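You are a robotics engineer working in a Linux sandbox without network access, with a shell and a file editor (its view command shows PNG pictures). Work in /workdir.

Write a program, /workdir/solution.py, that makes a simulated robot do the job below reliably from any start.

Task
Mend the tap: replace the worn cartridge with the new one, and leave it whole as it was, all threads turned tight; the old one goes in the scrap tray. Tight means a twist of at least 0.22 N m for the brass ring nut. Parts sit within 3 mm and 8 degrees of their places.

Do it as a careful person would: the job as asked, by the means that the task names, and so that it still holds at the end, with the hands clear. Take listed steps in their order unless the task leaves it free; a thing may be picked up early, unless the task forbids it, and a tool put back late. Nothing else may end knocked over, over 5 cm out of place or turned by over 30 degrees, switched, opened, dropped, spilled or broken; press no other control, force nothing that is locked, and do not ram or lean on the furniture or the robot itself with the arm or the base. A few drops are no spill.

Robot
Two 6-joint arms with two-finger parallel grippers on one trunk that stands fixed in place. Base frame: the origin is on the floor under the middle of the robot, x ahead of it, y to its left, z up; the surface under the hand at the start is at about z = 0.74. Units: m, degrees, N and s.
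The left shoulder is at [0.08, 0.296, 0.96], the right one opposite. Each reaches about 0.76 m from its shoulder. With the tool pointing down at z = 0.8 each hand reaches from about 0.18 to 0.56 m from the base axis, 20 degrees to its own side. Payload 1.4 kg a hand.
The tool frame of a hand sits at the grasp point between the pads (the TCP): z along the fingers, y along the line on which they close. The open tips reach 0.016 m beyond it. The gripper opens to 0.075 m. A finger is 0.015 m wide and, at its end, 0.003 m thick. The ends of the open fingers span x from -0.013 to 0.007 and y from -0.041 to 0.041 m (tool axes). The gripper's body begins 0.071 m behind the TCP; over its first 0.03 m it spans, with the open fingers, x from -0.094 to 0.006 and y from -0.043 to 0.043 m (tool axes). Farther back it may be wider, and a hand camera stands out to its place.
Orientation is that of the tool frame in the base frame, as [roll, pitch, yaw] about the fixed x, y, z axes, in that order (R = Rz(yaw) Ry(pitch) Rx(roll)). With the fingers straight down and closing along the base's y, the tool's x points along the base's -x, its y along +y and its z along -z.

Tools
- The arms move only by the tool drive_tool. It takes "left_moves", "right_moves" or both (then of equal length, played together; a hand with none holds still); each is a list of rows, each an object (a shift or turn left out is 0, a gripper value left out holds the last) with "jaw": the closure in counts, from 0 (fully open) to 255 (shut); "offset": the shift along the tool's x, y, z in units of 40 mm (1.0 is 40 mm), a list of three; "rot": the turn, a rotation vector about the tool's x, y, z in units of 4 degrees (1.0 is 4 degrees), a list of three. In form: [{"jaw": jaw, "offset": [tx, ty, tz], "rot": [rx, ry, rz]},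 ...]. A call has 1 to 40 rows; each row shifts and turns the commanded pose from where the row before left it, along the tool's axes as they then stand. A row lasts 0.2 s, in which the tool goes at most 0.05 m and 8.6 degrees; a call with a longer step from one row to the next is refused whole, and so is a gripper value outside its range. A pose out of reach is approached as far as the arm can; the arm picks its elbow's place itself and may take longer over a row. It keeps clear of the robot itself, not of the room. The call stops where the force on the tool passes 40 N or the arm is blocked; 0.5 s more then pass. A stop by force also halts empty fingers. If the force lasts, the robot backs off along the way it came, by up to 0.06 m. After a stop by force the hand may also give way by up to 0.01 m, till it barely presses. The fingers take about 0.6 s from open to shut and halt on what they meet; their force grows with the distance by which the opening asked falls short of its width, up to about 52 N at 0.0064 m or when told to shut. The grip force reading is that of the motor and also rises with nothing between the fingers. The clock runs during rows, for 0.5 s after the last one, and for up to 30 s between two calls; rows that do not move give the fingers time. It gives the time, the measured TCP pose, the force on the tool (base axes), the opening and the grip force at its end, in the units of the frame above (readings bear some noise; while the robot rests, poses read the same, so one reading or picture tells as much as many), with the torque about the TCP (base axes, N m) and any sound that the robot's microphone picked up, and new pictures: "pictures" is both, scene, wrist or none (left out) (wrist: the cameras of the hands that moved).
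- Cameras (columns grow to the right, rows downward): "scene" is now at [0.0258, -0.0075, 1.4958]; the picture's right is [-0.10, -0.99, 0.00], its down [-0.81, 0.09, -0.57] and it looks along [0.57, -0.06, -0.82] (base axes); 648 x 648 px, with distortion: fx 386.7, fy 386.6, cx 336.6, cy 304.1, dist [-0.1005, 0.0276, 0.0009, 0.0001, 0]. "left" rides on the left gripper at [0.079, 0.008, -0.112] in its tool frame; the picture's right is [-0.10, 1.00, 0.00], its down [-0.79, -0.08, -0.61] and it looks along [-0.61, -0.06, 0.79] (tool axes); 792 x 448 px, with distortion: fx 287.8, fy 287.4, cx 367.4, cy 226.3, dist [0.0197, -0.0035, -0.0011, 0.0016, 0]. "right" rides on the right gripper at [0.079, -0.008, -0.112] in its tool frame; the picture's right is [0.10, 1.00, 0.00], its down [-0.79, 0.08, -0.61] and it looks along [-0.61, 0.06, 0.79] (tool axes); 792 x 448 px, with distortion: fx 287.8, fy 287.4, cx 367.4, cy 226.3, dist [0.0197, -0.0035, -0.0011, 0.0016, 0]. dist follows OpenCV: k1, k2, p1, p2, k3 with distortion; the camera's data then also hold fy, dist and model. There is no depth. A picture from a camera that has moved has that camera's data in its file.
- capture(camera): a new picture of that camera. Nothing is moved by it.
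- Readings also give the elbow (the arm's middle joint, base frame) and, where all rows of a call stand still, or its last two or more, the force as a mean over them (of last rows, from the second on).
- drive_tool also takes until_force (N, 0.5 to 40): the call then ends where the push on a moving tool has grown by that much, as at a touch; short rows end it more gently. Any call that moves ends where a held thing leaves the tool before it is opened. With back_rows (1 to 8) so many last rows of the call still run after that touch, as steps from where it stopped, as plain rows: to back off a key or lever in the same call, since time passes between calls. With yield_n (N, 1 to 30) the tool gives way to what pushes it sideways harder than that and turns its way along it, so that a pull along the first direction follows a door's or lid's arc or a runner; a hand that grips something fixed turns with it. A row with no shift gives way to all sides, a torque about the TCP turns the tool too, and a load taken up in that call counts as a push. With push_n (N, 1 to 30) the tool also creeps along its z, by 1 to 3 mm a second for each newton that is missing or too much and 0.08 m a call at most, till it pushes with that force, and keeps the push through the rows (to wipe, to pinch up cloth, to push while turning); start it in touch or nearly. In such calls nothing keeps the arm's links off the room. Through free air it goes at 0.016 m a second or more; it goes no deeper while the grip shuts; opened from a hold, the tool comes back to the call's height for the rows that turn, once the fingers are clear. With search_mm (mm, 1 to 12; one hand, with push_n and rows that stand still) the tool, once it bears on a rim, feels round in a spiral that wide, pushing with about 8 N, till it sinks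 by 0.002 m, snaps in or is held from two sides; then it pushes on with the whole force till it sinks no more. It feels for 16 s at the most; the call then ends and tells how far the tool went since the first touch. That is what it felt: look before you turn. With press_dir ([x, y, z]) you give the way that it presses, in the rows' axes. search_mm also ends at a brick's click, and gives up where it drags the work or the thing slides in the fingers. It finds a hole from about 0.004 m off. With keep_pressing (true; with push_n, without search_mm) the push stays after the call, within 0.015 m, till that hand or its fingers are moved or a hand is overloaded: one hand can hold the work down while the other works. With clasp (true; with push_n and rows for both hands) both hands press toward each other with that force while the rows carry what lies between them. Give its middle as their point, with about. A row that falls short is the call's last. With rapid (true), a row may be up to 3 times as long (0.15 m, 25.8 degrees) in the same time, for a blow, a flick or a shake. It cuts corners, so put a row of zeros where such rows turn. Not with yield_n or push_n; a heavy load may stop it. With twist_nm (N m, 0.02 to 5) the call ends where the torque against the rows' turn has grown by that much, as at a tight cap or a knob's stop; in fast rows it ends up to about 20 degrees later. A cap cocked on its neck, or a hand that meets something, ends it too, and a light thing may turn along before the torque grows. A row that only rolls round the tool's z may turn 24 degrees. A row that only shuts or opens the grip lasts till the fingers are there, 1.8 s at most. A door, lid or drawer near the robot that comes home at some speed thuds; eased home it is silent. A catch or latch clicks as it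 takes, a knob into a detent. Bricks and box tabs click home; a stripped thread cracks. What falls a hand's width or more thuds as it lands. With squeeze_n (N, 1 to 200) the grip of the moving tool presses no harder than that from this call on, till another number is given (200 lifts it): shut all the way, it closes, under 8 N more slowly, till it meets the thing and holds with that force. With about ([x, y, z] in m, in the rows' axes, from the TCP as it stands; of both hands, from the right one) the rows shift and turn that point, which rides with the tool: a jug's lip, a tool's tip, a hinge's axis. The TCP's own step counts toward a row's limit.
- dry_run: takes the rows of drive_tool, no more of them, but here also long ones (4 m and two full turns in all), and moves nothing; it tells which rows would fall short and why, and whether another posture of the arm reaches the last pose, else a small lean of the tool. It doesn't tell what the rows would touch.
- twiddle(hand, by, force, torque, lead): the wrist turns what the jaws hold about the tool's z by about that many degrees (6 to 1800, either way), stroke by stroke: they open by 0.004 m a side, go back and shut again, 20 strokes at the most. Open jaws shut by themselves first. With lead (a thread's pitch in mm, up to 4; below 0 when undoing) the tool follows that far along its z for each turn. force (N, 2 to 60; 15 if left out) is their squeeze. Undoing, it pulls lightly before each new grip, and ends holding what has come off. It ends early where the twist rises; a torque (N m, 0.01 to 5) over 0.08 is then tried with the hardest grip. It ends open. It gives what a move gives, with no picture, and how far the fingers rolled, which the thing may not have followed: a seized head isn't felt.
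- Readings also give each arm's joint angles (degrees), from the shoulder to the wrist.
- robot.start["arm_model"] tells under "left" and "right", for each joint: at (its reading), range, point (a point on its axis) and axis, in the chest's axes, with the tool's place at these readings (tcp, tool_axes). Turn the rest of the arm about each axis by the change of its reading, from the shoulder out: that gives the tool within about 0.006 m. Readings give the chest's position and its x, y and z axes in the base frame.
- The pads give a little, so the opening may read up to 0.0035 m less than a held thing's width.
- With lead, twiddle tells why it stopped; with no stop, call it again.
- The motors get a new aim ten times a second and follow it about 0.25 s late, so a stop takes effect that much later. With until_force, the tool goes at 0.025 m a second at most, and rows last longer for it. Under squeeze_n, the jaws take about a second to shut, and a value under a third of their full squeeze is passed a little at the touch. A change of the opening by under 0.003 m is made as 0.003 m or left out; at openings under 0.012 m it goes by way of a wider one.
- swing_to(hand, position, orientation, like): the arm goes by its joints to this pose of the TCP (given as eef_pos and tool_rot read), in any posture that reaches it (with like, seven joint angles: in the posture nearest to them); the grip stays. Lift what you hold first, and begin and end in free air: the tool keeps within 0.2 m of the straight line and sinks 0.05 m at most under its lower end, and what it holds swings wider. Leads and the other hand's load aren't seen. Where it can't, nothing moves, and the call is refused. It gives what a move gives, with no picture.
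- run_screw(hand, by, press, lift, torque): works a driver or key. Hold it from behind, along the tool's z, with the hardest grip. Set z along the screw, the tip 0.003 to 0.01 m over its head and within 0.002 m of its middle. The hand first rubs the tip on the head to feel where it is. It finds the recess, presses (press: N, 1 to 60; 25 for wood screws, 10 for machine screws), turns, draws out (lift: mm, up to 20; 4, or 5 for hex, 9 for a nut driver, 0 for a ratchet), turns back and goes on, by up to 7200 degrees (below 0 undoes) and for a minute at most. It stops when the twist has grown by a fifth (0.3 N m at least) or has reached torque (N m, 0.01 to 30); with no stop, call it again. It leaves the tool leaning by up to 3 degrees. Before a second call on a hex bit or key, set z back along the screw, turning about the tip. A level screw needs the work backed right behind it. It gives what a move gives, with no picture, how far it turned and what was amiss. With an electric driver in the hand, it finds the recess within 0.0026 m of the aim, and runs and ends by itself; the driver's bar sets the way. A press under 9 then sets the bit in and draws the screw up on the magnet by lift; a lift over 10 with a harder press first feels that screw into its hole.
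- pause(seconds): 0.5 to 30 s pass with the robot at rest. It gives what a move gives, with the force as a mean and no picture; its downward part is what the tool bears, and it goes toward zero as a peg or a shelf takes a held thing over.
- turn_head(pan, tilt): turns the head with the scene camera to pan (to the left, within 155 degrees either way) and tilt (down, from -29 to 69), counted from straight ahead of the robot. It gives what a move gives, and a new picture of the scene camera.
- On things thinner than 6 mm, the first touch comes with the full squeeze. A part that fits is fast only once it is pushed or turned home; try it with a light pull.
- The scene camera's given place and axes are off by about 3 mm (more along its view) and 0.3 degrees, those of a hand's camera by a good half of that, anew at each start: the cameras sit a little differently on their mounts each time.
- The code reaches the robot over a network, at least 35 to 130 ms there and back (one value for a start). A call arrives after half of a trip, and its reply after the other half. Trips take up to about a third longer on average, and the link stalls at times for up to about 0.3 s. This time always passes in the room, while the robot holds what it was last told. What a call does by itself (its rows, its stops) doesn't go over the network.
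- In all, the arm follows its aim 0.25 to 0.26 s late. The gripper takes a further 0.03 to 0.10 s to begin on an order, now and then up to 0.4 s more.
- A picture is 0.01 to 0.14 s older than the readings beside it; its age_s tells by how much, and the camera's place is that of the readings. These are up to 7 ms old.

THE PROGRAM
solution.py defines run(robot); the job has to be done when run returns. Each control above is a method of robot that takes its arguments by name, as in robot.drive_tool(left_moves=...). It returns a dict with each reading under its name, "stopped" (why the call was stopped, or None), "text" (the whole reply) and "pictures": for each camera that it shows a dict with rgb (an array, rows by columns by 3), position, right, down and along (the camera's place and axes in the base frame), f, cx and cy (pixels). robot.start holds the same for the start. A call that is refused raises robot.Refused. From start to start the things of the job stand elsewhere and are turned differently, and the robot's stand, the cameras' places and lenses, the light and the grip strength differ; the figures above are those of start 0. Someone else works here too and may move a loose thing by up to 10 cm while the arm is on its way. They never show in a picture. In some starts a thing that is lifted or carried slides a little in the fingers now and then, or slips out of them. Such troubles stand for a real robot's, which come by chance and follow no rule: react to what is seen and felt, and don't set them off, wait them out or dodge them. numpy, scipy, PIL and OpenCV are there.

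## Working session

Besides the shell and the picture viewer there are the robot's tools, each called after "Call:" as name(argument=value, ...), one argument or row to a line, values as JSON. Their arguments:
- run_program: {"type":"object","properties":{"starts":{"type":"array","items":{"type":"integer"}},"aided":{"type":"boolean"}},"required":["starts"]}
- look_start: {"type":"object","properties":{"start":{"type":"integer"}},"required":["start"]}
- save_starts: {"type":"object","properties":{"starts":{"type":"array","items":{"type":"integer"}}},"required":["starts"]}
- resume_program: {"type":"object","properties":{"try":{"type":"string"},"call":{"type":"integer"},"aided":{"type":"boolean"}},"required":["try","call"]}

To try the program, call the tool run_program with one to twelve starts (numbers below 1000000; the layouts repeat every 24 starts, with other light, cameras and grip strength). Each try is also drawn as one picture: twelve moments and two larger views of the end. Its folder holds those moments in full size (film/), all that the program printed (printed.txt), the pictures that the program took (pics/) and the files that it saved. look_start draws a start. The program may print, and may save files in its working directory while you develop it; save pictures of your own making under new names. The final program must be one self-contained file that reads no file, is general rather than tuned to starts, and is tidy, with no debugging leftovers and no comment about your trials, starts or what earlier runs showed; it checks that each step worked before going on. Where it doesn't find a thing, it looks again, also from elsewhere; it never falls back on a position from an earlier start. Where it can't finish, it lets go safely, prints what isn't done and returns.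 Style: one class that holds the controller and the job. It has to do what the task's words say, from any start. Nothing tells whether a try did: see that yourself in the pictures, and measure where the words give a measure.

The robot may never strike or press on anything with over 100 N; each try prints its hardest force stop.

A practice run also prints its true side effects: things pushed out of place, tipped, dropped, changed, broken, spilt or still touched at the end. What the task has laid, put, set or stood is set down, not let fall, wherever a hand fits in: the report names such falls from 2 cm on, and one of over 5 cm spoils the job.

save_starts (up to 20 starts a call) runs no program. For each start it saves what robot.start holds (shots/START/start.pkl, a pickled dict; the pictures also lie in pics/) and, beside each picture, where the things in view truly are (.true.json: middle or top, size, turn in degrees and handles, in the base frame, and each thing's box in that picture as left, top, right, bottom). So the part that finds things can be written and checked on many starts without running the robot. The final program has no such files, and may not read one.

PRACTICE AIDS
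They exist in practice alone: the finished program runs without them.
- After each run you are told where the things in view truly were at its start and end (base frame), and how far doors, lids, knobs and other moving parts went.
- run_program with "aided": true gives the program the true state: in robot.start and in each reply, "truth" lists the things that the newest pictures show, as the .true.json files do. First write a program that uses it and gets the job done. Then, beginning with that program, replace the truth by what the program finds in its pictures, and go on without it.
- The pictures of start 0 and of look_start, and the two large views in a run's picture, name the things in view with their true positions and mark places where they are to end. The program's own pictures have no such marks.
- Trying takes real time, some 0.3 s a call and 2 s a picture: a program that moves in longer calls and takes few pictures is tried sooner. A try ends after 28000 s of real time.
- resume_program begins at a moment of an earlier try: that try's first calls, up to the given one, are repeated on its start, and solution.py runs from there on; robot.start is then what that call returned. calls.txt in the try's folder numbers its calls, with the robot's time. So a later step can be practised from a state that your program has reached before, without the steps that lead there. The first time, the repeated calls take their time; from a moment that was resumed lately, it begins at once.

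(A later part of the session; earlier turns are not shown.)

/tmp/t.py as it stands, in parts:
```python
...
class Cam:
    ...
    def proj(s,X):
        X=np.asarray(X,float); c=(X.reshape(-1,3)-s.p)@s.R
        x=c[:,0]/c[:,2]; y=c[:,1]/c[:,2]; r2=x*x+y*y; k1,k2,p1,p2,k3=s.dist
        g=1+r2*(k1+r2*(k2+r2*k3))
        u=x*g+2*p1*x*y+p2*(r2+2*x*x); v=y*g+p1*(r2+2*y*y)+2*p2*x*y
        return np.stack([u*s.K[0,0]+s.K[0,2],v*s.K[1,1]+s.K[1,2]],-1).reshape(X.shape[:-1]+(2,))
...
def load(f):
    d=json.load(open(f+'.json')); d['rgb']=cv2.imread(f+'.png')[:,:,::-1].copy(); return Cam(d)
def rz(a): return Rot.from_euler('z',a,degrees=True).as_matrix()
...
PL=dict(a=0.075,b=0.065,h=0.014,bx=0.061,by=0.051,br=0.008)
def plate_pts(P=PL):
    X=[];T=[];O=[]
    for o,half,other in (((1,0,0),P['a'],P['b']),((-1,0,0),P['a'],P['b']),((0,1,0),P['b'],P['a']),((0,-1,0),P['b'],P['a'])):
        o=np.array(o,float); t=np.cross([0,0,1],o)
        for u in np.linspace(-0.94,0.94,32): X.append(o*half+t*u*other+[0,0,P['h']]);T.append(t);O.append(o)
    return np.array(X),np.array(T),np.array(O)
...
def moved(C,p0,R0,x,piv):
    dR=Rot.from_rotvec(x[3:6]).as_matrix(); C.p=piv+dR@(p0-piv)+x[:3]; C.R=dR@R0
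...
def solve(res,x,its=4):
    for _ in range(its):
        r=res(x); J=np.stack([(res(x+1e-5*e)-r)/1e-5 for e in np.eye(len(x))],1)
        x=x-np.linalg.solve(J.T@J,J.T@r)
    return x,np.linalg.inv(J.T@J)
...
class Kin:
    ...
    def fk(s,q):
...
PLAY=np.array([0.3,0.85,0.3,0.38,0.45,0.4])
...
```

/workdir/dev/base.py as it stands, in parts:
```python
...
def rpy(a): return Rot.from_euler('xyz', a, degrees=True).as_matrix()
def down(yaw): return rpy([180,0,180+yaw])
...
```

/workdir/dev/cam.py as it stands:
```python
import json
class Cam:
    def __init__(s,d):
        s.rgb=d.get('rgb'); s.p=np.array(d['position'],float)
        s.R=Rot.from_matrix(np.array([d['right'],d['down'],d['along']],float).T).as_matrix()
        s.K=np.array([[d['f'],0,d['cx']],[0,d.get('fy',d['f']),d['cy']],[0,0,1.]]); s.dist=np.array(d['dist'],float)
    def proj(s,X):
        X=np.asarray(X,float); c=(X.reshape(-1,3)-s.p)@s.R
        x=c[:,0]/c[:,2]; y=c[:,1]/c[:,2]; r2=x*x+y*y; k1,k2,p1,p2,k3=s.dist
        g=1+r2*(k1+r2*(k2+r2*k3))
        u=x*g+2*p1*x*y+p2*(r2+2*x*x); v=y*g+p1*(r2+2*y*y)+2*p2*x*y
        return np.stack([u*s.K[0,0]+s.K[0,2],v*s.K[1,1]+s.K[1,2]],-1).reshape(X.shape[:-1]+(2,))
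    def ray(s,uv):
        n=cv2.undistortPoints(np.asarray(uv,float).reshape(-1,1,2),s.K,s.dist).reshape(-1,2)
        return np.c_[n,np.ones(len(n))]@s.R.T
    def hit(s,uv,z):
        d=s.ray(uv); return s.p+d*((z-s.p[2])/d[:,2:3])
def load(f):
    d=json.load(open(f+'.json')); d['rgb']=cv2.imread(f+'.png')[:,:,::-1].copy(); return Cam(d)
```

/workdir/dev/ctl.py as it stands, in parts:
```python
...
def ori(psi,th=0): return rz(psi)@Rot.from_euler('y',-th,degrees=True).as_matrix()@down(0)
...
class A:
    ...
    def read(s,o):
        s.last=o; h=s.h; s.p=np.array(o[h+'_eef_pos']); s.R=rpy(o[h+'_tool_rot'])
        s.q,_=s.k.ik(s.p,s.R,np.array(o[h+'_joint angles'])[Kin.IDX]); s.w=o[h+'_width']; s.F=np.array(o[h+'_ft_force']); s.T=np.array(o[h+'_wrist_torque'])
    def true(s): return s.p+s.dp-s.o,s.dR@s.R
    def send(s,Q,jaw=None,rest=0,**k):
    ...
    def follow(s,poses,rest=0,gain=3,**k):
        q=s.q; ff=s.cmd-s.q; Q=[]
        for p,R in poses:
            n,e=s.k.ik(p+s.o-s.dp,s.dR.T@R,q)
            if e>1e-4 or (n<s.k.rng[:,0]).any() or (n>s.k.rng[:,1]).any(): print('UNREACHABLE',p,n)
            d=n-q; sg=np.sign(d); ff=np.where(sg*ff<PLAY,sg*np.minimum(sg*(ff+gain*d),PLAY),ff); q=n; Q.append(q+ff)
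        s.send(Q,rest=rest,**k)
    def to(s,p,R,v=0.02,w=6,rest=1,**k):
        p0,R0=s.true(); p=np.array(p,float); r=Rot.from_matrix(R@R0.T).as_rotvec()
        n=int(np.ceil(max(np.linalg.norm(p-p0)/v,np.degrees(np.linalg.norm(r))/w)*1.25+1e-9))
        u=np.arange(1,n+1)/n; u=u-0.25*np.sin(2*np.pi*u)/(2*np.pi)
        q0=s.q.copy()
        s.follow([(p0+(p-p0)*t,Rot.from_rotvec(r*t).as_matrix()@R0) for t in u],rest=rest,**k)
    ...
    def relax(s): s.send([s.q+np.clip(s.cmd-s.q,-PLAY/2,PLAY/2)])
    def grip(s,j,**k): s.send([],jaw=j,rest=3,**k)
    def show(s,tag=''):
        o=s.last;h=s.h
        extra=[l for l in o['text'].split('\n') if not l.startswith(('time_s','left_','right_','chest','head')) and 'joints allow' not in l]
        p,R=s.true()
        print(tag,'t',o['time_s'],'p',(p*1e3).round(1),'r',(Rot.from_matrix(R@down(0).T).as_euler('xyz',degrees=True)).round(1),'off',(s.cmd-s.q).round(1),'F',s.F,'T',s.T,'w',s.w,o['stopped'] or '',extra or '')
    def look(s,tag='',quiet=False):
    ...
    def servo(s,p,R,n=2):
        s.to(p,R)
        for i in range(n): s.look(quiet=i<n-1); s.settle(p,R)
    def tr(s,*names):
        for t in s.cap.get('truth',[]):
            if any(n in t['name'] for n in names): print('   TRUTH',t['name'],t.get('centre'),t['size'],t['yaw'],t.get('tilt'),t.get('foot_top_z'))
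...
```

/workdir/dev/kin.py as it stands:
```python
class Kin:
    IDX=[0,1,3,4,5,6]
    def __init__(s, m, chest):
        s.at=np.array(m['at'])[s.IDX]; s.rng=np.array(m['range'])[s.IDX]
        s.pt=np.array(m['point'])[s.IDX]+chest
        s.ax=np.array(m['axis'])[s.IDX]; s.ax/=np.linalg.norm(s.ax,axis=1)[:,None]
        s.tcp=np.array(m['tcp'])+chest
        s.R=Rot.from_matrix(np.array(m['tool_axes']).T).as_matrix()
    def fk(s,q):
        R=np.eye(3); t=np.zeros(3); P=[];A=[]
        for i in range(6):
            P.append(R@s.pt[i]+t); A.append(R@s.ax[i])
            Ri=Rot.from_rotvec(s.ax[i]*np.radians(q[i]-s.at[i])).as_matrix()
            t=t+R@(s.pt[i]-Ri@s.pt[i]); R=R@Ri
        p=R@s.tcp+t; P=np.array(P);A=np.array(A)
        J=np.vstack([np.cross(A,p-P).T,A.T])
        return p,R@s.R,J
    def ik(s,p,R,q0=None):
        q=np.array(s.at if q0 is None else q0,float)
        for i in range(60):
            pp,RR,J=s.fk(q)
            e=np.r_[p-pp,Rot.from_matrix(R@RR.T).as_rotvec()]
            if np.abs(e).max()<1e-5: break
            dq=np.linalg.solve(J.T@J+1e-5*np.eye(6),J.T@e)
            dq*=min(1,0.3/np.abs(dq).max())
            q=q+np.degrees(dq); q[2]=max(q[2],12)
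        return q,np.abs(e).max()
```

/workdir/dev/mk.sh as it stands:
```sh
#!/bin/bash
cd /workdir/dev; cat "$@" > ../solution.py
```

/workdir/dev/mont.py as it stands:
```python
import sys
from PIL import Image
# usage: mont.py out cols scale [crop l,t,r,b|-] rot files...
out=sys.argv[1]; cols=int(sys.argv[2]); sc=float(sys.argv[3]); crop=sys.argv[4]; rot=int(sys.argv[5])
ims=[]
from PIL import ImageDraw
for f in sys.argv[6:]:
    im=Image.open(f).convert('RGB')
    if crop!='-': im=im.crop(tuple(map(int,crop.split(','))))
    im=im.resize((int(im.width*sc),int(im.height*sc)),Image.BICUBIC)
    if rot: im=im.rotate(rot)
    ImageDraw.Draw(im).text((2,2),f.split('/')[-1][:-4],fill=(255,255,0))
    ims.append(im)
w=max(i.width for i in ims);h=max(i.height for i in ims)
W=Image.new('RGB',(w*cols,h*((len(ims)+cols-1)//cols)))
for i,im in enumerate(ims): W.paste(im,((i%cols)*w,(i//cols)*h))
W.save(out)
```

```bash
cd /workdir/dev; cat base.py cam.py trk.py kin.py ctl.py > /tmp/pre.py; cat >> /tmp/pre.py <<'EOF'
from scipy.optimize import least_squares
class CC(Cam):
    def __init__(s,c): s.p,s.R,s.K,s.dist=c
D={s:pickle.load(open(f'/workdir/runs/008_start{s}/obs.pkl','rb')) for s in (3,5,8,17,20)}
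good=lambda o:o['obs']['rms']<0.2 and (o['obs']['w']>0).sum()>60
def viewres(o,P,full=False):
    C=CC(o['cam']); p0,R0=C.p.copy(),C.R.copy(); ob=o['obs']; X,_,_=plate_pts(P)
    BX=np.sign(ob['BX'])*[P['bx'],P['by'],0]+[0,0,P['bz']+P['h']]
    def res(x):
        moved(C,p0,R0,x,p0); return np.r_[((C.proj(X)-ob['e'])*ob['n']).sum(1)*ob['w']-P['bias']*ob['w'],(C.proj(BX)-ob['BU']).ravel()]
    x,cov=solve(res,np.zeros(6),3); r=res(x)
    return (C,cov) if full else r
EOF
cp /tmp/pre.py /tmp/t.py; cat >> /tmp/t.py <<'EOF'
P0=dict(PL,bx=0.06,by=0.05,bz=0.0013,bias=0)
for s in D:
    O=[o for o in D[s][0] if good(o)]
    names=['a','b','bz']
    f=lambda v:np.concatenate([viewres(o,dict(P0,**dict(zip(names,v*1e-3)))) for o in O])
    r=least_squares(f,[75,65,1],jac='3-point',max_nfev=4); print(s,r.x,np.std(r.fun))
P0.update(a=0.0747,b=0.0647)
for s in D:
    st=pickle.load(open(f'/workdir/shots/{s}/start.pkl','rb')); k=Kin(st['arm_model']['left'],np.array(st['chest position']))
    O=[o for o in D[s][0] if good(o)]; M=rz(-90); org=np.array(D[s][2])
    V=[]
    for o in O:
        C,cov=viewres(o,P0,True); V.append((o,C.p,C.R,np.linalg.cholesky(np.linalg.inv(cov)).T))
    def f(x,model,show=False):
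        out=[]
        for o,p,R,W in V:
            q=o['q']; J=k.fk(q)[2]
            dq=x[:6].copy()
            if 'sag' in model:
                dq[1]+=x[15]*(np.hypot(*J[:2,0])-0.4); dq[2]+=x[16]*(-J[2,2]*np.sign(-J[2,2])-0.2); dq[3]+=x[17]*J[2,3]
            if 'lash' in model: dq+=x[18:24]*np.clip(o['off']/PLAY,-1,1)
            pt,Rt,_=k.fk(q+dq); pt=pt+x[6:9]*1e-3
            pc,Rc=o['mount']; pc=pc+x[9:12]*1e-3; Rc=Rot.from_rotvec(np.radians(x[12:15])).as_matrix()@Rc
            pp=M.T@(pt+Rt@pc-org); RR=M.T@Rt@Rc
            e=np.r_[pp-p,Rot.from_matrix(RR@R.T).as_rotvec()]
            cov=np.linalg.inv(W.T@W)*0.3**2+np.diag([0.0004]*3+[0.002]*3)**2
            if show: out.append(np.r_[(e[:3]+np.cross(e[3:],M.T@(pt-org)-pp))*1e3,np.degrees(e[3:])])
            else: out.append(np.linalg.solve(np.linalg.cholesky(cov),e))
        if show: return np.array(out)
        return np.r_[np.concatenate(out),x/np.r_[[4]*6,[20]*3,[2]*3,[0.3]*3,[10]*3,[0.5]*6]]
    for model in ('','sag','sag lash'):
        r=least_squares(f,np.zeros(24),args=(model,)); print(s,model,round(r.cost,1),r.x.round(1),f(r.x,model,True).std(0).round(2))
EOF
python3 /tmp/t.py
```

```text
3 [74.6814 64.6811  1.4125] 0.09421114355842022
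5 [74.8103 64.7247  1.1294] 0.08790288236819314
8 [74.7    64.6721  1.291 ] 0.08746658676749697
17 [74.6975 64.6809  1.2456] 0.0777176233210529
20 [74.6883 64.6563  1.2613] 0.0827744933133
3  45.6 [  0.2  -0.3   0.1   5.1   0.2  -1.2  20.6  -0.6 -12.4   1.2  -1.5  -0.2  -0.2  -0.5   0.1   0.    0.    0.    0.    0.    0.    0.    0.    0. ] [0.48 0.65 1.59 0.23 0.24 0.15]
3 sag 44.3 [  0.2  -0.3   0.1   5.1   0.2  -1.1  20.7  -0.4 -11.8   1.2  -1.5   0.3  -0.2  -0.5   0.1   0.1   0.4  -2.    0.    0.    0.    0.    0.    0. ] [0.46 0.63 1.58 0.24 0.24 0.15]
3 sag lash 37.7 [  0.1  -0.4   0.1   5.2   0.2  -1.1  20.7  -0.7 -12.8   1.3  -1.3  -0.5  -0.1  -0.5   0.1   0.3  -0.2  -2.2  -0.1  -0.   -0.    0.    0.   -0.1] [0.4  0.56 1.53 0.25 0.24 0.11]
5  49.7 [-0.  -0.2 -0.4 -1.2 -0.9  0.9 -6.   3.4 -6.4 -0.4 -0.6  0.9 -0.2 -0.3  0.   0.   0.   0.   0.   0.   0.   0.   0.   0. ] [0.67 1.06 1.23 0.16 0.16 0.14]
5 sag 47.2 [-0.  -0.2 -0.3 -1.3 -0.9  0.9 -5.6  3.4 -7.  -0.3 -0.6  0.2 -0.2 -0.3  0.   0.6  1.2  2.8  0.   0.   0.   0.   0.   0. ] [0.65 1.05 1.14 0.17 0.17 0.14]
5 sag lash 28.7 [-0.1 -0.2 -0.2 -1.5 -0.9  0.8 -6.1  2.9 -5.2 -0.5 -0.5  1.2 -0.2 -0.3  0.  -0.2  1.9  3.1 -0.2 -0.1  0.  -0.1 -0.  -0.1] [0.44 0.82 1.11 0.16 0.16 0.08]
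8  89.1 [  0.7  -0.5   0.6   6.9   0.4   5.4  28.6   6.8 -12.8  -1.8  -0.2   0.7  -0.   -0.1  -0.    0.    0.    0.    0.    0.    0.    0.    0.    0. ] [0.77 1.28 1.24 0.19 0.21 0.11]
8 sag 75.2 [  0.7  -0.7   0.8   7.    0.4   5.4  29.8   6.9 -13.7  -1.6  -0.1   0.5  -0.   -0.1  -0.    2.1  -2.5  -4.7   0.    0.    0.    0.    0.    0. ] [0.75 1.3  1.27 0.18 0.23 0.11]
8 sag lash 59.8 [  0.6  -0.6   0.5   7.    0.5   5.5  29.3   7.1 -13.7  -1.6  -0.2   0.6  -0.   -0.1  -0.    1.6  -1.2  -3.5  -0.2  -0.1  -0.   -0.   -0.1  -0. ] [0.55 1.23 1.21 0.18 0.22 0.09]
17  91.1 [ -0.2  -0.3  -0.5  -2.1  -1.1   2.3 -12.    3.5  -8.8   0.8  -0.5  -1.5  -0.3  -0.3   0.    0.    0.    0.    0.    0.    0.    0.    0.    0. ] [0.76 0.89 1.85 0.27 0.35 0.16]
17 sag 90.1 [ -0.2  -0.3  -0.5  -1.9  -1.1   2.3 -11.7   3.5  -9.3   0.9  -0.5  -1.5  -0.2  -0.3   0.    0.3  -1.9  -2.2   0.    0.    0.    0.    0.    0. ] [0.75 0.9  1.91 0.27 0.36 0.16]
17 sag lash 75.3 [ -0.2  -0.3  -0.6  -1.8  -1.1   2.4 -11.5   3.5  -9.3   1.1  -0.4  -1.3  -0.3  -0.3   0.    0.4  -1.9  -2.5  -0.2  -0.   -0.   -0.1  -0.    0.1] [0.57 0.93 1.93 0.28 0.34 0.12]
20  53.8 [ 0.1 -0.   0.2  1.6 -0.7  1.   7.7  2.7 -9.1 -1.8 -0.4 -2.  -0.1 -0.5  0.   0.   0.   0.   0.   0.   0.   0.   0.   0. ] [0.79 0.66 1.43 0.18 0.26 0.1 ]
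20 sag 53.7 [ 0.1 -0.   0.2  1.6 -0.7  1.   7.8  2.7 -9.2 -1.8 -0.4 -2.  -0.1 -0.5  0.   0.  -0.2 -0.1  0.   0.   0.   0.   0.   0. ] [0.79 0.66 1.44 0.17 0.26 0.1 ]
20 sag lash 41.7 [ 0.  -0.   0.3  1.4 -0.7  1.   7.7  2.7 -9.2 -1.8 -0.5 -2.5 -0.1 -0.5  0.  -0.1  0.5  0.8 -0.2 -0.  -0.  -0.1 -0.1 -0.1] [0.57 0.62 1.41 0.17 0.25 0.09]
```

```bash
cd /workdir/dev; sed -i 's/^PL=dict.*/PL=dict(a=0.0747,b=0.0647,h=0.014,bx=0.060,by=0.050,br=0.008)/; s/P\[.h.\]+0.001\]/P["h"]+0.0013]/' trk.py
cat >> ctl.py <<'EOF'
import builtins
_log=open('log.txt','w')
def print(*a,**k): builtins.print(*a,file=_log,flush=True,**k)
EOF
cat > e7.py <<'EOF'
def run(robot):
    b=A(robot,'left',[0.49,0.3,0.74],-90); b.grip(0); b.look(); b.servo([0,0,0.096],ori(0),2)
    b.grip(255); b.relax(); b.show('gripped'); q0=b.cmd.copy(); J=b.k.fk(b.q)[2]
    for j,a in enumerate((2,3,4,6,6,2)):
        for sg in (1,-1):
            b.send([q0+sg*a*np.eye(6)[j]*f for f in (0.3,0.6,1)],rest=3); t=J.T@np.r_[b.F,b.T]
            print(j+1,sg,(b.cmd-b.q).round(2),'tau',t.round(2),'k',round(-t[j]/np.radians((b.cmd-b.q)[j]),1),b.F,b.T)
        b.send([q0],rest=1)
    b.grip(0); b.relax()
    for i in range(6):
        b.servo([0,0,0.096],ori(-90),1); b.grip(255); b.show('gripped')
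        for a in range(-60,91,30):
            b.to([0,0,0.096],ori(a),w=7,rest=0); b.show('turn')
        b.look(); b.tr('nut')
        q0=b.cmd.copy(); J=b.k.fk(b.q)[2]
        b.to([0,0,0.104],ori(90),v=0.003); b.show('pull')
        if b.true()[0][2]>0.1015: break
        b.relax(); b.grip(0)
EOF
./mk.sh base.py cam.py trk.py kin.py ctl.py e7.py
```

```text
(no output)
```

Call:
resume_program(
  try="006_start4",
  call=149,
  aided=true,
)

```text
start 4: the program crashed; ended at 203 s after 61 calls; force stops 0; side effects: mt nut is still touched; picture: runs/009_start4/film.png
truly, at the start (base frame, m): new cartridge middle [0.472, -0.116, 0.773], turned 128.0 degrees; chrome dome middle [0.49, 0.3, 0.832], turned -90.0 degrees; tap lever middle [0.49, 0.268, 0.871], turned -90.0 degrees; scrap tray top [0.455, 0.033, 0.744], turned -86.0 degrees; 60 mm tile wedge middle [0.305, -0.31, 0.746], turned -99.0 degrees; scrap tray middle [0.455, 0.033, 0.755], turned -86.0 degrees
truly, at the end (base frame, m): new cartridge middle [0.472, -0.116, 0.773], turned 128.0 degrees; brass ring nut middle [0.49, 0.3, 0.83], turned 93.0 degrees; chrome dome middle [0.326, 0.296, 0.757], turned -89.0 degrees; tap lever middle [0.373, 0.406, 0.757], turned -39.0 degrees; worn cartridge middle [0.489, 0.3, 0.838], turned -90.0 degrees; scrap tray top [0.455, 0.033, 0.744], turned -86.0 degrees; 60 mm tile wedge middle [0.305, -0.31, 0.746], turned -99.0 degrees; scrap tray middle [0.455, 0.033, 0.755], turned -86.0 degrees; leaflet middle [0.776, 0.103, 0.873], turned -101.0 degrees
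Traceback (most recent call last):
  File "solution.py", line 249, in run
    b.to([0,0,0.096],ori(a),w=7,rest=0); b.show('turn')
    ~~~~^^^^^^^^^^^^^^^^^^^^^^^^^^^^^^^
  File "solution.py", line 199, in to
    s.follow([(p0+(p-p0)*t,Rot.from_rotvec(r*t).as_matrix()@R0) for t in u],rest=rest,**k)
    ~~~~~~~~^^^^^^^^^^^^^^^^^^^^^^^^^^^^^^^^^^^^^^^^^^^^^^^^^^^^^^^^^^^^^^^^^^^^^^^^^^^^^^
  File "solution.py", line 193, in follow
    s.send(Q,rest=rest,**k)
    ~~~~~~^^^^^^^^^^^^^^^^^
  File "solution.py", line 184, in send
    for i in range(0,len(rows),40): s.read(s.r.drive_tool(**{s.h+'_moves':rows[i:i+40]},**k))
                                           ~~~~~~~~~~~~~~^^^^^^^^^^^^^^^^^^^^^^^^^^^^^^^^^^^
Refused: row 1 steps farther than a row can; nothing moved
```

```bash
cd /workdir; cut -c1-200 runs/009_start4/log.txt | sed 's/  */ /g' | head -75
```

```text
 look true [-0.7 0.2 90. ] [0.2 0.9 0.5] corr [ 1.4 -0.7 -5.8] [ 1.6 -2.9 -1.2] n 88 2 rms 0.1
 look true [-0.1 -0.1 96. ] [-0. -0.1 -0. ] corr [ 1.3 0.3 -5.4] [ 1.7 -2.9 -1.1] n 88 2 rms 0.11
gripped t 140.9 p [-0.2 -0.1 96.1] r [-0.1 0.1 -0. ] off [ 0.2 0.3 0.1 -0.1 -0.2 -0.2] F [-11.3 0.8 -0.6] T [-0.1 -0.14 -0.01] w 0.0468 
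1 1 [ 1.69 0.47 -0.26 0.24 -0.72 -0.21] tau [-2.11 -0.35 -0.56 -0.39 0.15 -0.09] k 71.4 [1.9 4.6 0.4] [-0.6 0.04 0.14]
1 -1 [-1.73 0.31 0.01 0.05 -0.72 -0.23] tau [ 2.15 0.45 0.62 0.43 -0.13 0.1 ] k 71.4 [-1.7 -4.7 -0.5] [ 0.64 0.05 -0.14]
2 1 [-0. 3.04 0.3 -0.18 -0.62 -0.2 ] tau [ 0.17 -1.96 0.22 1.52 -0.11 0.01] k 37.0 [-5.8 -0.4 6. ] [-0.02 -0.2 0. ]
2 -1 [ 0.03 -2.53 -0.12 0.11 -0.62 -0.27] tau [-0.35 1.31 -0.47 -1.42 0.3 0.03] k 29.6 [ 5.3 0.7 -4.5] [0.17 0.1 0.05]
3 1 [ 0.04 1.72 1.45 1.8 -0.62 -0.27] tau [-0.37 -3.55 -3.39 -1.49 0.18 0.01] k 134.2 [8. 0.8 6.5] [0.1 0.05 0.02]
3 -1 [-0. -0.98 -1.64 -1.71 -0.61 -0.3 ] tau [ 0.34 2.81 2.76 1.31 -0.15 0.03] k 96.1 [-6.5 -0.8 -4.9] [-0.06 0.04 0.01]
4 1 [ 0.06 0.05 0.45 5.15 -0.62 -0.24] tau [ 0.15 -0.57 -1.5 -1.35 0.07 0.01] k 15.0 [ 5.8 -0.3 -0.2] [ 0.13 0.04 -0.02]
4 -1 [ 0.04 0.32 -0.03 -5.63 -0.62 -0.26] tau [-0.12 -1.11 -0.57 0.14 0.05 -0.02] k 1.4 [0.4 0.3 2.8] [ 0.02 0.08 -0.01]
5 1 [-0.06 0.36 -0.09 0.08 4.68 -0.26] tau [ 0. 0.16 0.73 0.75 -0.77 0. ] k 9.5 [-3. -0.1 0.5] [-0.76 0. 0.04]
5 -1 [ 0.04 0.32 0. 0.04 -6.13 -0.16] tau [ 0.05 -0.79 -0.86 -0.43 0.66 0.04] k 6.2 [ 2.4 -0.1 1.4] [ 0.69 0.07 -0.01]
6 1 [ 0.1 0.4 -0.14 0.12 -0.5 1.3 ] tau [-0.02 -0.19 0.41 0.6 -0.08 -0.18] k 7.8 [-2.4 0.4 1.1] [-0.15 -0.03 -0.15]
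6 -1 [-0.01 0.4 -0.14 0.1 -0.54 -1.91] tau [ 0.21 0.42 0.85 0.66 -0.01 0.22] k 6.6 [-3.2 -0.9 -0.3] [ 0.14 -0.08 0.18]
 look true [ 1.7 -1.9 98.9] [ 0.3 0.1 -90. ] corr [ 0.9 -1.5 -2.7] [ 1.3 -2.9 -1. ] n 83 3 rms 0.13
gripped t 177.6 p [-0.2 -0.7 95.9] r [ 0. -0.2 -90.2] off [-0.1 -0.3 0. 0.5 -0.8 -0.4] F [ 1.3 -0.2 0.6] T [ 0.04 -0.04 0.02] w 0.0468 
turn t 179.4 p [ 0.2 0. 97. ] r [ 0.1 0.1 -60.3] off [-0.4 0.9 -0.2 0.3 -0.2 0.7] F [-6.1 -0.2 1.3] T [ 0.05 0.21 -0.08] w 0.0468 
turn t 181.1 p [ 1.4 0. 97.9] r [ 0.2 -0.5 -29.7] off [-0.3 1.2 -0.3 0.6 -0.2 0.4] F [-11.1 -0.6 0.9] T [ 0.13 -0.29 -0.11] w 0.0468 
turn t 182.9 p [ 2. -0.1 98.8] r [ 0.2 -0.5 -0.1] off [-0.4 1.4 0.1 0.5 0.2 0.4] F [-6.2 -1. 1.2] T [-0.19 -0.16 -0.07] w 0.0468 
turn t 184.8 p [ 2.7 0.2 99.3] r [-0.1 -1. 30. ] off [-0.5 -0.3 0.3 0. -0.4 0.3] F [-1.4 -1.8 -0.2] T [ 0.14 -0.04 -0.05] w 0.0468 
turn t 186.6 p [ 2.8 0.5 99.4] r [-0.6 -0.6 60.3] off [-0.5 -0.4 0.5 -0.2 -0.6 0.1] F [9.9 0.5 0.7] T [ 0.15 0.51 -0.07] w 0.0468 
turn t 188.4 p [ 2.1 0.7 98.6] r [-0.7 -0.4 90.6] off [-0.6 -0.3 0.3 0. -0.9 -0.2] F [10.8 0.9 0. ] T [-0.09 0.67 -0.09] w 0.0468 
 look true [ 1.9 2.3 96.9] [ 0.5 -0.8 90.1] corr [ 0.7 0.1 -4.4] [ 1.7 -1.7 -1.5] n 73 1 rms 0.1
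 TRUTH brass ring nut [0.49, 0.3, 0.83] [0.047, 0.047, 0.027] 91.0 0 [0.817, 0.844]
pull t 190.0 p [ 1.3 2. 96.8] r [ 0. -0.4 90.5] off [-0.5 -1.6 -0. 1.4 -1.3 -0.9] F [ 8.8 0.1 -3.6] T [ 0.1 0.82 -0.06] w 0.0468 
UNREACHABLE [0.0016 0.0018 0.0964] [ -5.6299 36.8774 87.8367 57.3018 88.8539 121.9682]
UNREACHABLE [0.0016 0.0017 0.0964] [ -5.3411 36.241 88.8671 56.918 88.8308 126.9736]
UNREACHABLE [0.0015 0.0016 0.0964] [ -5.0008 35.6241 89.8584 56.5518 88.8038 132.2243]
UNREACHABLE [0.0015 0.0016 0.0964] [ -4.6071 35.0373 90.7941 56.2091 88.7729 137.7171]
UNREACHABLE [0.0014 0.0015 0.0963] [ -4.1594 34.4924 91.6558 55.8957 88.7381 143.442 ]
UNREACHABLE [0.0013 0.0014 0.0963] [ -3.6591 34.0018 92.4246 55.6179 88.6996 149.3824]
UNREACHABLE [0.0013 0.0014 0.0963] [ -3.1102 33.578 93.0818 55.3813 88.6577 155.5146]
UNREACHABLE [0.0012 0.0013 0.0963] [ -2.5187 33.2326 93.6104 55.1912 88.6129 161.8088]
UNREACHABLE [0.0011 0.0012 0.0963] [ -1.8933 32.9757 93.9956 55.0521 88.566 168.2296]
UNREACHABLE [0.0011 0.0012 0.0963] [ -1.2446 32.8154 94.2262 54.9671 88.5178 174.7371]
UNREACHABLE [0.001 0.0011 0.0962] [ -0.5846 32.7565 94.2955 54.9382 88.4692 181.2879]
UNREACHABLE [0.0009 0.001 0.0962] [ 0.0739 32.8007 94.2014 54.9662 88.4211 187.8373]
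UNREACHABLE [0.0009 0.001 0.0962] [ 0.7181 32.9464 93.947 55.05 88.3746 194.3404]
UNREACHABLE [0.0008 0.0009 0.0962] [ 1.336 33.1886 93.5399 55.1876 88.3305 200.7543]
UNREACHABLE [0.0007 0.0008 0.0962] [ 1.9175 33.5193 92.9923 55.3756 88.2894 207.0393]
UNREACHABLE [0.0007 0.0007 0.0962] [ 2.4545 33.9284 92.3195 55.6093 88.2519 213.1602]
UNREACHABLE [0.0006 0.0007 0.0962] [ 2.941 34.4041 91.5391 55.8835 88.2184 219.0878]
UNREACHABLE [0.0006 0.0006 0.0961] [ 3.3738 34.9341 90.6702 56.1921 88.1889 224.7988]
UNREACHABLE [0.0005 0.0005 0.0961] [ 3.7518 35.5059 89.7318 56.5291 88.1636 230.2769]
UNREACHABLE [0.0005 0.0005 0.0961] [ 4.0759 36.1078 88.7422 56.8884 88.1422 235.5125]
UNREACHABLE [0.0004 0.0004 0.0961] [ 4.3485 36.7291 87.718 57.2642 88.1246 240.5028]
UNREACHABLE [0.0003 0.0004 0.0961] [ 4.573 37.361 86.6733 57.6514 88.1104 245.2511]
UNREACHABLE [0.0003 0.0003 0.0961] [ 4.7537 37.9961 85.6198 58.0458 88.0994 249.7669]
UNREACHABLE [0.0003 0.0003 0.0961] [ 4.8947 38.6293 84.566 58.444 88.0911 254.065 ]
UNREACHABLE [0.0002 0.0002 0.0961] [ 5.0005 39.2572 83.5176 58.8439 88.0853 258.1649]
UNREACHABLE [0.0002 0.0002 0.096 ] [ 5.0749 39.878 82.4775 59.244 88.0817 262.0903]
UNREACHABLE [0.0001 0.0001 0.096 ] [ 5.1214 40.4917 81.4458 59.6442 88.08 265.8683]
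UNREACHABLE [0.0001 0.0001 0.096 ] [ 5.1429 41.0994 80.4208 60.0449 88.0801 269.5286]
UNREACHABLE [0. 0. 0.096] [ 5.1412 41.7034 79.3987 60.4476 88.0817 273.1027]
UNREACHABLE [0. 0. 0.096] [ 5.1179 42.3066 78.3746 60.854 88.0849 276.623 ]
 look true [ 2.9 5.1 99.1] [ -1.3 -0.3 122.3] corr [-0.1 1.8 -3.3] [ 2. -2.2 -1.1] n 75 2 rms 0.16
UNREACHABLE [0.0029 0.005 0.099 ] [ -5.7682 36.807 87.5931 57.0548 89.0527 121.1902]
UNREACHABLE [0.0028 0.0049 0.099 ] [ -5.5314 36.3274 88.3844 56.7774 89.0665 125.057 ]
UNREACHABLE [0.0027 0.0047 0.0989] [ -5.2655 35.8628 89.1475 56.5149 89.0772 129.0475]
UNREACHABLE [0.0026 0.0046 0.0988] [ -4.9665 35.4126 89.8839 56.2671 89.0845 133.2087]
UNREACHABLE [0.0026 0.0045 0.0987] [ -4.6298 34.9782 90.5912 56.035 89.0878 137.582 ]
UNREACHABLE [0.0025 0.0043 0.0986] [ -4.2513 34.5639 91.2629 55.8209 89.0865 142.2012]
UNREACHABLE [0.0024 0.0042 0.0985] [ -3.8274 34.1765 91.8883 55.6286 89.0797 147.0913]
UNREACHABLE [0.0023 0.004 0.0984] [ -3.3562 33.8253 92.453 55.4632 89.0666 152.2666]
UNREACHABLE [0.0022 0.0038 0.0983] [ -2.8373 33.5216 92.9397 55.3301 89.0462 157.7298]
UNREACHABLE [0.0021 0.0036 0.0982] [ -2.2732 33.2777 93.329 55.2355 89.0178 163.471 ]
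UNREACHABLE [0.002 0.0035 0.0981] [ -1.6691 33.1065 93.6015 55.1852 88.9808 169.4683]
UNREACHABLE [0.0019 0.0033 0.098 ] [ -1.0332 33.0198 93.739 55.1841 88.9349 175.6876]
UNREACHABLE [0.0018 0.0031 0.0979] [ -0.3764 33.0274 93.7265 55.2364 88.8803 182.0844]
UNREACHABLE [0.0016 0.0029 0.0978] [ 0.2879 33.136 93.5536 55.3443 88.8177 188.6056]
UNREACHABLE [0.0015 0.0027 0.0976] [ 0.9453 33.3481 93.2163 55.5084 88.7479 195.1919]
UNREACHABLE [0.0014 0.0025 0.0975] [ 1.5811 33.6619 92.717 55.727 88.6726 201.781 ]
UNREACHABLE [0.0013 0.0022 0.0974] [ 2.1818 34.0709 92.065 55.9966 88.5934 208.3107]
UNREACHABLE [0.0012 0.002 0.0973] [ 2.7358 34.5646 91.2755 56.3121 88.5123 214.7219]
```

```bash
cd /workdir/dev; python3 - <<'EOF'
s=open('ctl.py').read()
s=s.replace("""        s.follow([(p0+(p-p0)*t,Rot.from_rotvec(r*t).as_matrix()@R0) for t in u],rest=rest,**k)""",
"""        e0,e1=[Rot.from_matrix(M@down(0).T).as_euler('xyz',degrees=True) for M in (R0,R)]
        s.follow([(p0+(p-p0)*t,rpy(e0+(e1-e0)*t)@down(0)) for t in u],rest=rest,**k)""")
s=s.replace("print('UNREACHABLE',p,n)","raise ValueError(('UNREACHABLE',p,n))")
open('ctl.py','w').write(s)
EOF
cat > e7.py <<'EOF'
def run(robot):
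    b=A(robot,'left',[0.49,0.3,0.74],-90); b.grip(0); b.look()
    for i in range(8):
        b.servo([0,0,0.096+0.0005*i],ori(-85),1); b.grip(255); b.show('gripped')
        for a in (-25,35,95):
            b.to([0,0,0.096+0.0005*i],ori(a),w=7,rest=0); b.show('turn')
        z0=b.true()[0][2]
        b.to([0,0,0.107+0.0005*i],ori(95),v=0.003); b.show('pull'); b.look(); b.tr('nut')
        if b.true()[0][2]>z0+0.004: break
        b.relax(); b.grip(0)
    b.to([0,0,0.125],ori(95),v=0.003); b.show('pull'); b.look(); b.tr('nut')
    b.to([0,0,0.165],ori(95),v=0.005); b.show('pull'); b.look(); b.tr('nut')
    b.to([-0.04,0,0.175],ori(0)); b.look(); b.tr('nut','worn')
    b.to([-0.1,-0.09,0.16],ori(30)); b.look(); b.tr('nut','worn')
EOF
./mk.sh base.py cam.py trk.py kin.py ctl.py e7.py
```

```text
(no output)
```

Call:
resume_program(
  try="006_start4",
  call=149,
  aided=true,
)

```text
start 4: the program crashed; ended at 355 s after 145 calls; force stops 0; side effects: mt worn is still touched; picture: runs/010_start4/film.png
truly, at the start (base frame, m): new cartridge middle [0.472, -0.116, 0.773], turned 128.0 degrees; chrome dome middle [0.49, 0.3, 0.832], turned -90.0 degrees; tap lever middle [0.49, 0.268, 0.871], turned -90.0 degrees; scrap tray top [0.455, 0.033, 0.744], turned -86.0 degrees; 60 mm tile wedge middle [0.305, -0.31, 0.746], turned -99.0 degrees; scrap tray middle [0.455, 0.033, 0.755], turned -86.0 degrees
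truly, at the end (base frame, m): new cartridge middle [0.472, -0.116, 0.773], turned 128.0 degrees; brass ring nut middle [0.49, 0.3, 0.834], turned 74.0 degrees; chrome dome middle [0.326, 0.296, 0.757], turned -89.0 degrees; tap lever middle [0.373, 0.406, 0.757], turned -39.0 degrees; worn cartridge middle [0.489, 0.301, 0.838], turned -85.0 degrees; scrap tray top [0.455, 0.033, 0.744], turned -86.0 degrees; 60 mm tile wedge middle [0.305, -0.31, 0.746], turned -99.0 degrees; scrap tray middle [0.455, 0.033, 0.755], turned -86.0 degrees; leaflet middle [0.776, 0.103, 0.873], turned -101.0 degrees
Traceback (most recent call last):
  File "solution.py", line 247, in run
    b.relax(); b.grip(0)
    ~~~~~~~^^
  File "solution.py", line 210, in relax
    def relax(s): s.send([s.q+np.clip(s.cmd-s.q,-PLAY/2,PLAY/2)])
                  ~~~~~~^^^^^^^^^^^^^^^^^^^^^^^^^^^^^^^^^^^^^^^^^
  File "solution.py", line 184, in send
    for i in range(0,len(rows),40): s.read(s.r.drive_tool(**{s.h+'_moves':rows[i:i+40]},**k))
                                           ~~~~~~~~~~~~~~^^^^^^^^^^^^^^^^^^^^^^^^^^^^^^^^^^^
Refused: row 1 steps farther than a row can; nothing moved
```

```bash
cd /workdir; cat > dev/lg.sh <<'EOF'
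#!/bin/bash
# latest log
d=$(ls -d /workdir/runs/* | tail -1); echo $d; sed 's/  */ /g; s/\[ /[/g; s/ \]/]/g' $d/log.txt | cut -c1-220
EOF
chmod +x dev/lg.sh; dev/lg.sh | grep -v '^turn' | head -60
```

```text
/workdir/runs/010_start4
 look true [-0.7 0. 90.2] [0.2 0.9 0.5] corr [1.3 -0.7 -5.7] [1.6 -2.8 -1.2] n 88 2 rms 0.1
 look true [0.6 -0.4 98.3] [0.2 -0.1 -84.8] corr [1.2 -1.7 -3.] [1.3 -2.9 -1.1] n 92 4 rms 0.13
gripped t 144.6 p [0. 0.1 94.7] r [0. 0.2 -85.2] off [0.2 -0.5 -0.5 0.7 -0.5 0.2] F [0.6 0.9 0.7] T [-0.02 -0.25 0.] w 0.0465 
pull t 154.6 p [1.2 -1. 97.4] r [-0.1 -0. 95.] off [-0.9 -1.7 -1.2 2.2 0.4 -0.5] F [4.1 -2.6 -7.5] T [0.04 -0.08 -0.01] w 0.0462 
 look true [2.4 -0.2 95.6] [0.8 -0.5 94.7] corr [2.4 -0.9 -4.8] [1.7 -1.9 -1.4] n 85 2 rms 0.11
 TRUTH brass ring nut [0.49, 0.3, 0.83] [0.047, 0.047, 0.027] 89.0 0 [0.817, 0.844]
 look true [-1.7 0.2 98.] [1.3 0. -84.6] corr [0.8 -1.8 -2.7] [1.4 -2.9 -1.1] n 91 4 rms 0.14
gripped t 173.0 p [-0.3 -0.2 95.7] r [-0.2 -0.2 -85.] off [0. 0.2 -0.2 -0.1 -0.7 -0.4] F [1.4 -1. -0.2] T [0.04 0.13 0.04] w 0.0462 
pull t 183.2 p [0.7 -0.5 98.2] r [-0.3 -0. 95.4] off [-0.7 -1.3 -1.7 2.5 0.3 -0.9] F [-0.8 -3.4 -6.8] T [-0.07 0.13 0.06] w 0.0462 
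 look true [2. 0.4 96.3] [0.4 -0.4 95.2] corr [2.1 -0.9 -4.6] [1.7 -2.1 -1.4] n 87 2 rms 0.11
 TRUTH brass ring nut [0.49, 0.3, 0.831] [0.047, 0.047, 0.027] -91.0 0 [0.818, 0.844]
 look true [-0.3 0.6 99.8] [1.3 -0.3 -84.4] corr [0.8 -1.6 -2.8] [1.4 -2.9 -1.1] n 94 4 rms 0.14
gripped t 201.5 p [-0.2 -0.8 96.5] r [-0.1 -0. -85.3] off [0.2 -0.6 0.3 -0.4 -0.5 -0.2] F [7.1 0.2 0.4] T [-0.06 0.36 0.04] w 0.0462 
pull t 211.3 p [0.9 -0.5 99.1] r [-0.3 -0.1 95.1] off [-0.7 -1.3 -1.5 2.4 -0.5 -0.6] F [1. -2.9 -7.1] T [0.12 -0.05 0.04] w 0.0462 
 look true [1.9 0.8 97.1] [0.2 -0.5 94.8] corr [1.8 -0.3 -4.8] [1.9 -2.4 -1.4] n 86 2 rms 0.12
 TRUTH brass ring nut [0.49, 0.3, 0.832] [0.047, 0.047, 0.027] 88.0 0 [0.819, 0.845]
 look true [0.5 0.6 99.] [0.6 -0.3 -84.4] corr [0.9 -1.4 -2.8] [1.3 -2.9 -1.1] n 91 4 rms 0.12
gripped t 229.8 p [-0.1 0.7 100.6] r [0.3 -0.1 -84.5] off [0. -0.6 -0.4 0.4 -0.4 -0.1] F [3. -0.9 0.3] T [0.04 -0.23 -0.05] w 0.0462 
pull t 239.5 p [1.5 0.3 103.7] r [-0.5 0.1 95.3] off [-0.4 -0.9 -1.3 2. 0.2 0.2] F [-0.1 -2.2 -5.5] T [0.04 0.02 -0.07] w 0.0462 
 look true [2.1 1.5 102.1] [0. -0.4 94.9] corr [1.5 -0.2 -4.4] [1.7 -2.3 -1.4] n 88 2 rms 0.11
 TRUTH brass ring nut [0.49, 0.3, 0.833] [0.047, 0.047, 0.027] -94.0 0 [0.819, 0.846]
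 look true [0.8 0.8 99.7] [1. -0.3 -84.6] corr [0.9 -1.3 -2.7] [1.3 -2.9 -1.1] n 94 3 rms 0.13
gripped t 258.0 p [0.1 -0.4 98.5] r [0. 0. -84.9] off [0.1 -0.4 -0.4 0.3 -0.4 -0.2] F [-1.5 0.5 0.] T [-0.02 0.01 -0.02] w 0.0462 
pull t 267.9 p [0.9 0.2 100.8] r [-0.4 -0.1 95.3] off [-0.6 -1.2 -1.7 2.5 -0.8 -0.8] F [0.9 -1.8 -6.] T [0.17 0.07 0.01] w 0.0453 
 look true [2.3 1.5 98.8] [0.3 -0.8 95.] corr [2.3 -0. -4.7] [1.9 -2.1 -1.4] n 75 2 rms 0.1
 TRUTH brass ring nut [0.49, 0.3, 0.833] [0.047, 0.047, 0.027] 80.0 0 [0.82, 0.847]
 look true [-0.6 0.4 100.8] [0.9 -0.4 -84.2] corr [1.2 -1.6 -2.6] [1.4 -2.9 -1.1] n 93 4 rms 0.13
gripped t 285.9 p [0.3 0.8 97.1] r [0. 0.1 -85.] off [-0.1 -0.5 -0.4 0.7 -0.6 -0.2] F [3.9 0. -1.] T [0. 0.06 0.05] w 0.0453 
pull t 295.9 p [1.1 -1. 100.] r [-0.3 -0.2 95.5] off [-1. -1.3 -1.7 2.6 -0.9 -1.1] F [0.9 -2.8 -5.8] T [0.26 0.31 -0.05] w 0.0453 
 look true [1.8 0.1 97.8] [0.3 -0.9 95.2] corr [1.9 -0.5 -4.8] [2. -2.3 -1.4] n 87 2 rms 0.11
 TRUTH brass ring nut [0.49, 0.3, 0.834] [0.047, 0.047, 0.027] -100.0 0 [0.821, 0.847]
 look true [-0.5 0.9 101.5] [0.8 -0.4 -84.4] corr [1. -1.4 -2.7] [1.4 -2.8 -1.1] n 91 4 rms 0.12
gripped t 314.0 p [0.2 0.6 98.5] r [-0. 0.2 -85.1] off [0.2 0. -0.6 0.4 -0.1 -0.3] F [2.3 -0.4 0.3] T [0. 0.04 0.06] w 0.0453 
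pull t 324.1 p [1. 0.1 105.7] r [-0.7 -0.1 95.2] off [-0.3 -0.7 -1.6 2.2 0.1 -0.6] F [0.2 -1. -3.4] T [0. -0.01 0.05] w 0.0453 
 look true [1.9 1.1 103.8] [0. -0.4 94.9] corr [1.9 -0.4 -4.6] [1.8 -2.1 -1.4] n 84 2 rms 0.11
 TRUTH brass ring nut [0.49, 0.301, 0.84] [0.047, 0.047, 0.027] 80.0 1 [0.826, 0.854]
 look true [-1.3 0.5 102.1] [1.2 -0.4 -84.6] corr [1. -1.5 -2.6] [1.5 -2.8 -1.1] n 91 4 rms 0.13
gripped t 342.2 p [0.2 1.1 100.2] r [-0.1 -0. -85.] off [0. 1. -1.1 0.4 -0.4 -0.3] F [-1.6 0.4 1.] T [0.02 -0.05 -0.01] w 0.0453 
pull t 354.6 p [4.5 -34.4 109.2] r [-0.8 6.7 93.4] off [-6. 0.6 -2.2 2.9 15.5 -0.3] F [-2.9 -20.9 -3.8] T [0.1 -0.11 -0.06] w 0.0056 
 look true [4.6 -39.3 108.1] [-0.6 7.4 92.6] corr [1.1 -6.4 -3.7] [0.7 -2.7 -1.9] n 86 2 rms 0.09
 TRUTH brass ring nut [0.49, 0.3, 0.834] [0.047, 0.047, 0.027] 74.0 0 [0.821, 0.847]
```

```bash
cd /workdir; dev/lg.sh | tail -9; dev/lg.sh | grep '^turn' | cut -c1-150 | tail -12 | head -9; P=runs/010_start4/pics; F=($(ls $P/*left.png)); n=${#F[@]}; python3 dev/mont.py /tmp/a.png 3 2 230,40,530,340 180 ${F[$((n-3))]} ${F[$((n-2))]} ${F[$((n-1))]}; tail -22 runs/010_start4/calls.txt | tr '\n' ';'
```

```text
 TRUTH brass ring nut [0.49, 0.301, 0.84] [0.047, 0.047, 0.027] 80.0 1 [0.826, 0.854]
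 look true [-1.3 0.5 102.1] [1.2 -0.4 -84.6] corr [1. -1.5 -2.6] [1.5 -2.8 -1.1] n 91 4 rms 0.13
gripped t 342.2 p [0.2 1.1 100.2] r [-0.1 -0. -85.] off [0. 1. -1.1 0.4 -0.4 -0.3] F [-1.6 0.4 1.] T [0.02 -0.05 -0.01] w 0.0453 
turn t 344.9 p [-9.1 5. 102.7] r [-0. 2.2 -26.8] off [-0.2 1.5 -1.8 -1.4 -0.6 2.3] F [-9.2 1.4 0.2] T [-0.14 -0.05 -0.25] w 0.0456 
turn t 347.9 p [-23.8 -17.8 109.8] r [1. 5.6 34.3] off [-1.6 0.2 -0.7 -5.6 2.4 2.] F [3.7 -4.7 2.6] T [0.46 0.2 -0.41] w 0.0319 
turn t 350.7 p [6.7 -36.7 108.9] r [-2.1 6.9 92.8] off [-3.9 0.2 -0.8 -3.4 8.8 1.6] F [-0.9 -12.3 0.1] T [0.17 -0.12 -0.11] w 0.0056 
pull t 354.6 p [4.5 -34.4 109.2] r [-0.8 6.7 93.4] off [-6. 0.6 -2.2 2.9 15.5 -0.3] F [-2.9 -20.9 -3.8] T [0.1 -0.11 -0.06] w 0.0056 
 look true [4.6 -39.3 108.1] [-0.6 7.4 92.6] corr [1.1 -6.4 -3.7] [0.7 -2.7 -1.9] n 86 2 rms 0.09
 TRUTH brass ring nut [0.49, 0.3, 0.834] [0.047, 0.047, 0.027] 74.0 0 [0.821, 0.847]
turn t 260.8 p [0.3 0.3 100.7] r [0.3 -0.5 -25.1] off [-0.3 1.6 -1.1 0.9 -0.1 0.5] F [-8.2 -0.1 0.6] T [-0.23 0.07 -0.07] w 0.0462 
turn t 263.6 p [1.7 -0.1 101.8] r [-0.1 -0.8 34.7] off [-0.5 -0.3 0.3 -0.2 -0.1 0.6] F [5.5 -0.6 1.4] T [0.08 -0.05 -0.09] w 0.0462 
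turn t 266.3 p [2. 0.3 100.4] r [-0.7 -0.2 95.5] off [-0.5 -0.4 0.1 0.1 -0.7 0.] F [2.5 -0.7 0.4] T [0.1 0.21 -0.06] w 0.0453 
turn t 288.6 p [0.1 0.3 99.7] r [0.1 -0.3 -25.] off [-0.2 1.3 -0.9 1.1 -0.4 0.4] F [1.5 -1.1 0.1] T [0.09 0.07 -0.12] w 0.0453 
turn t 291.4 p [1.5 -0.8 100.5] r [-0.1 -0.8 34.7] off [-0.5 -0.3 -0.1 0.2 0.1 0.5] F [0.8 -1.5 0.6] T [0. -0.19 -0.07] w 0.0453 
turn t 294.2 p [2.5 -0.8 99.6] r [-0.7 -0.3 95.6] off [-0.8 -0.5 0. 0.2 -0.7 -0.4] F [8.3 -1.1 0.9] T [0.28 0.53 -0.09] w 0.0453 
turn t 316.8 p [-0.3 0.6 100.3] r [0.3 -0.3 -25.] off [-0.3 1.5 -1.5 1. -0.3 0.4] F [-10.2 -1.5 -0.7] T [0.06 -0.06 -0.02] w 0.0453 
turn t 319.6 p [1.4 -0.2 101.3] r [-0.6 -0.8 35.3] off [-0.3 0.1 -0.7 0.7 0.1 0.1] F [1.8 -0.3 0.8] T [-0.07 0.02 -0.03] w 0.0453 
turn t 322.4 p [2.1 0.1 100.2] r [-0.7 0. 95.2] off [-0.3 -0.6 0.1 0.2 0.1 0.2] F [8.2 -1.1 -1.3] T [0.03 0.05 -0.02] w 0.0453 
272 319.6 s drive_tool;273 322.4 s drive_tool;274 324.1 s drive_tool;275 324.1 s capture;276 325.0 s drive_tool;277 326.3 s drive_tool;278 334.7 s drive_tool;279 334.7 s capture;280 335.6 s drive_tool;281 336.3 s drive_tool;282 337.1 s drive_tool;283 337.8 s drive_tool;284 338.6 s drive_tool;285 339.3 s drive_tool;286 340.1 s drive_tool;287 340.8 s drive_tool;288 342.2 s drive_tool;289 344.9 s drive_tool;290 347.9 s drive_tool;291 350.7 s drive_tool;292 354.6 s drive_tool;293 354.7 s capture;
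```

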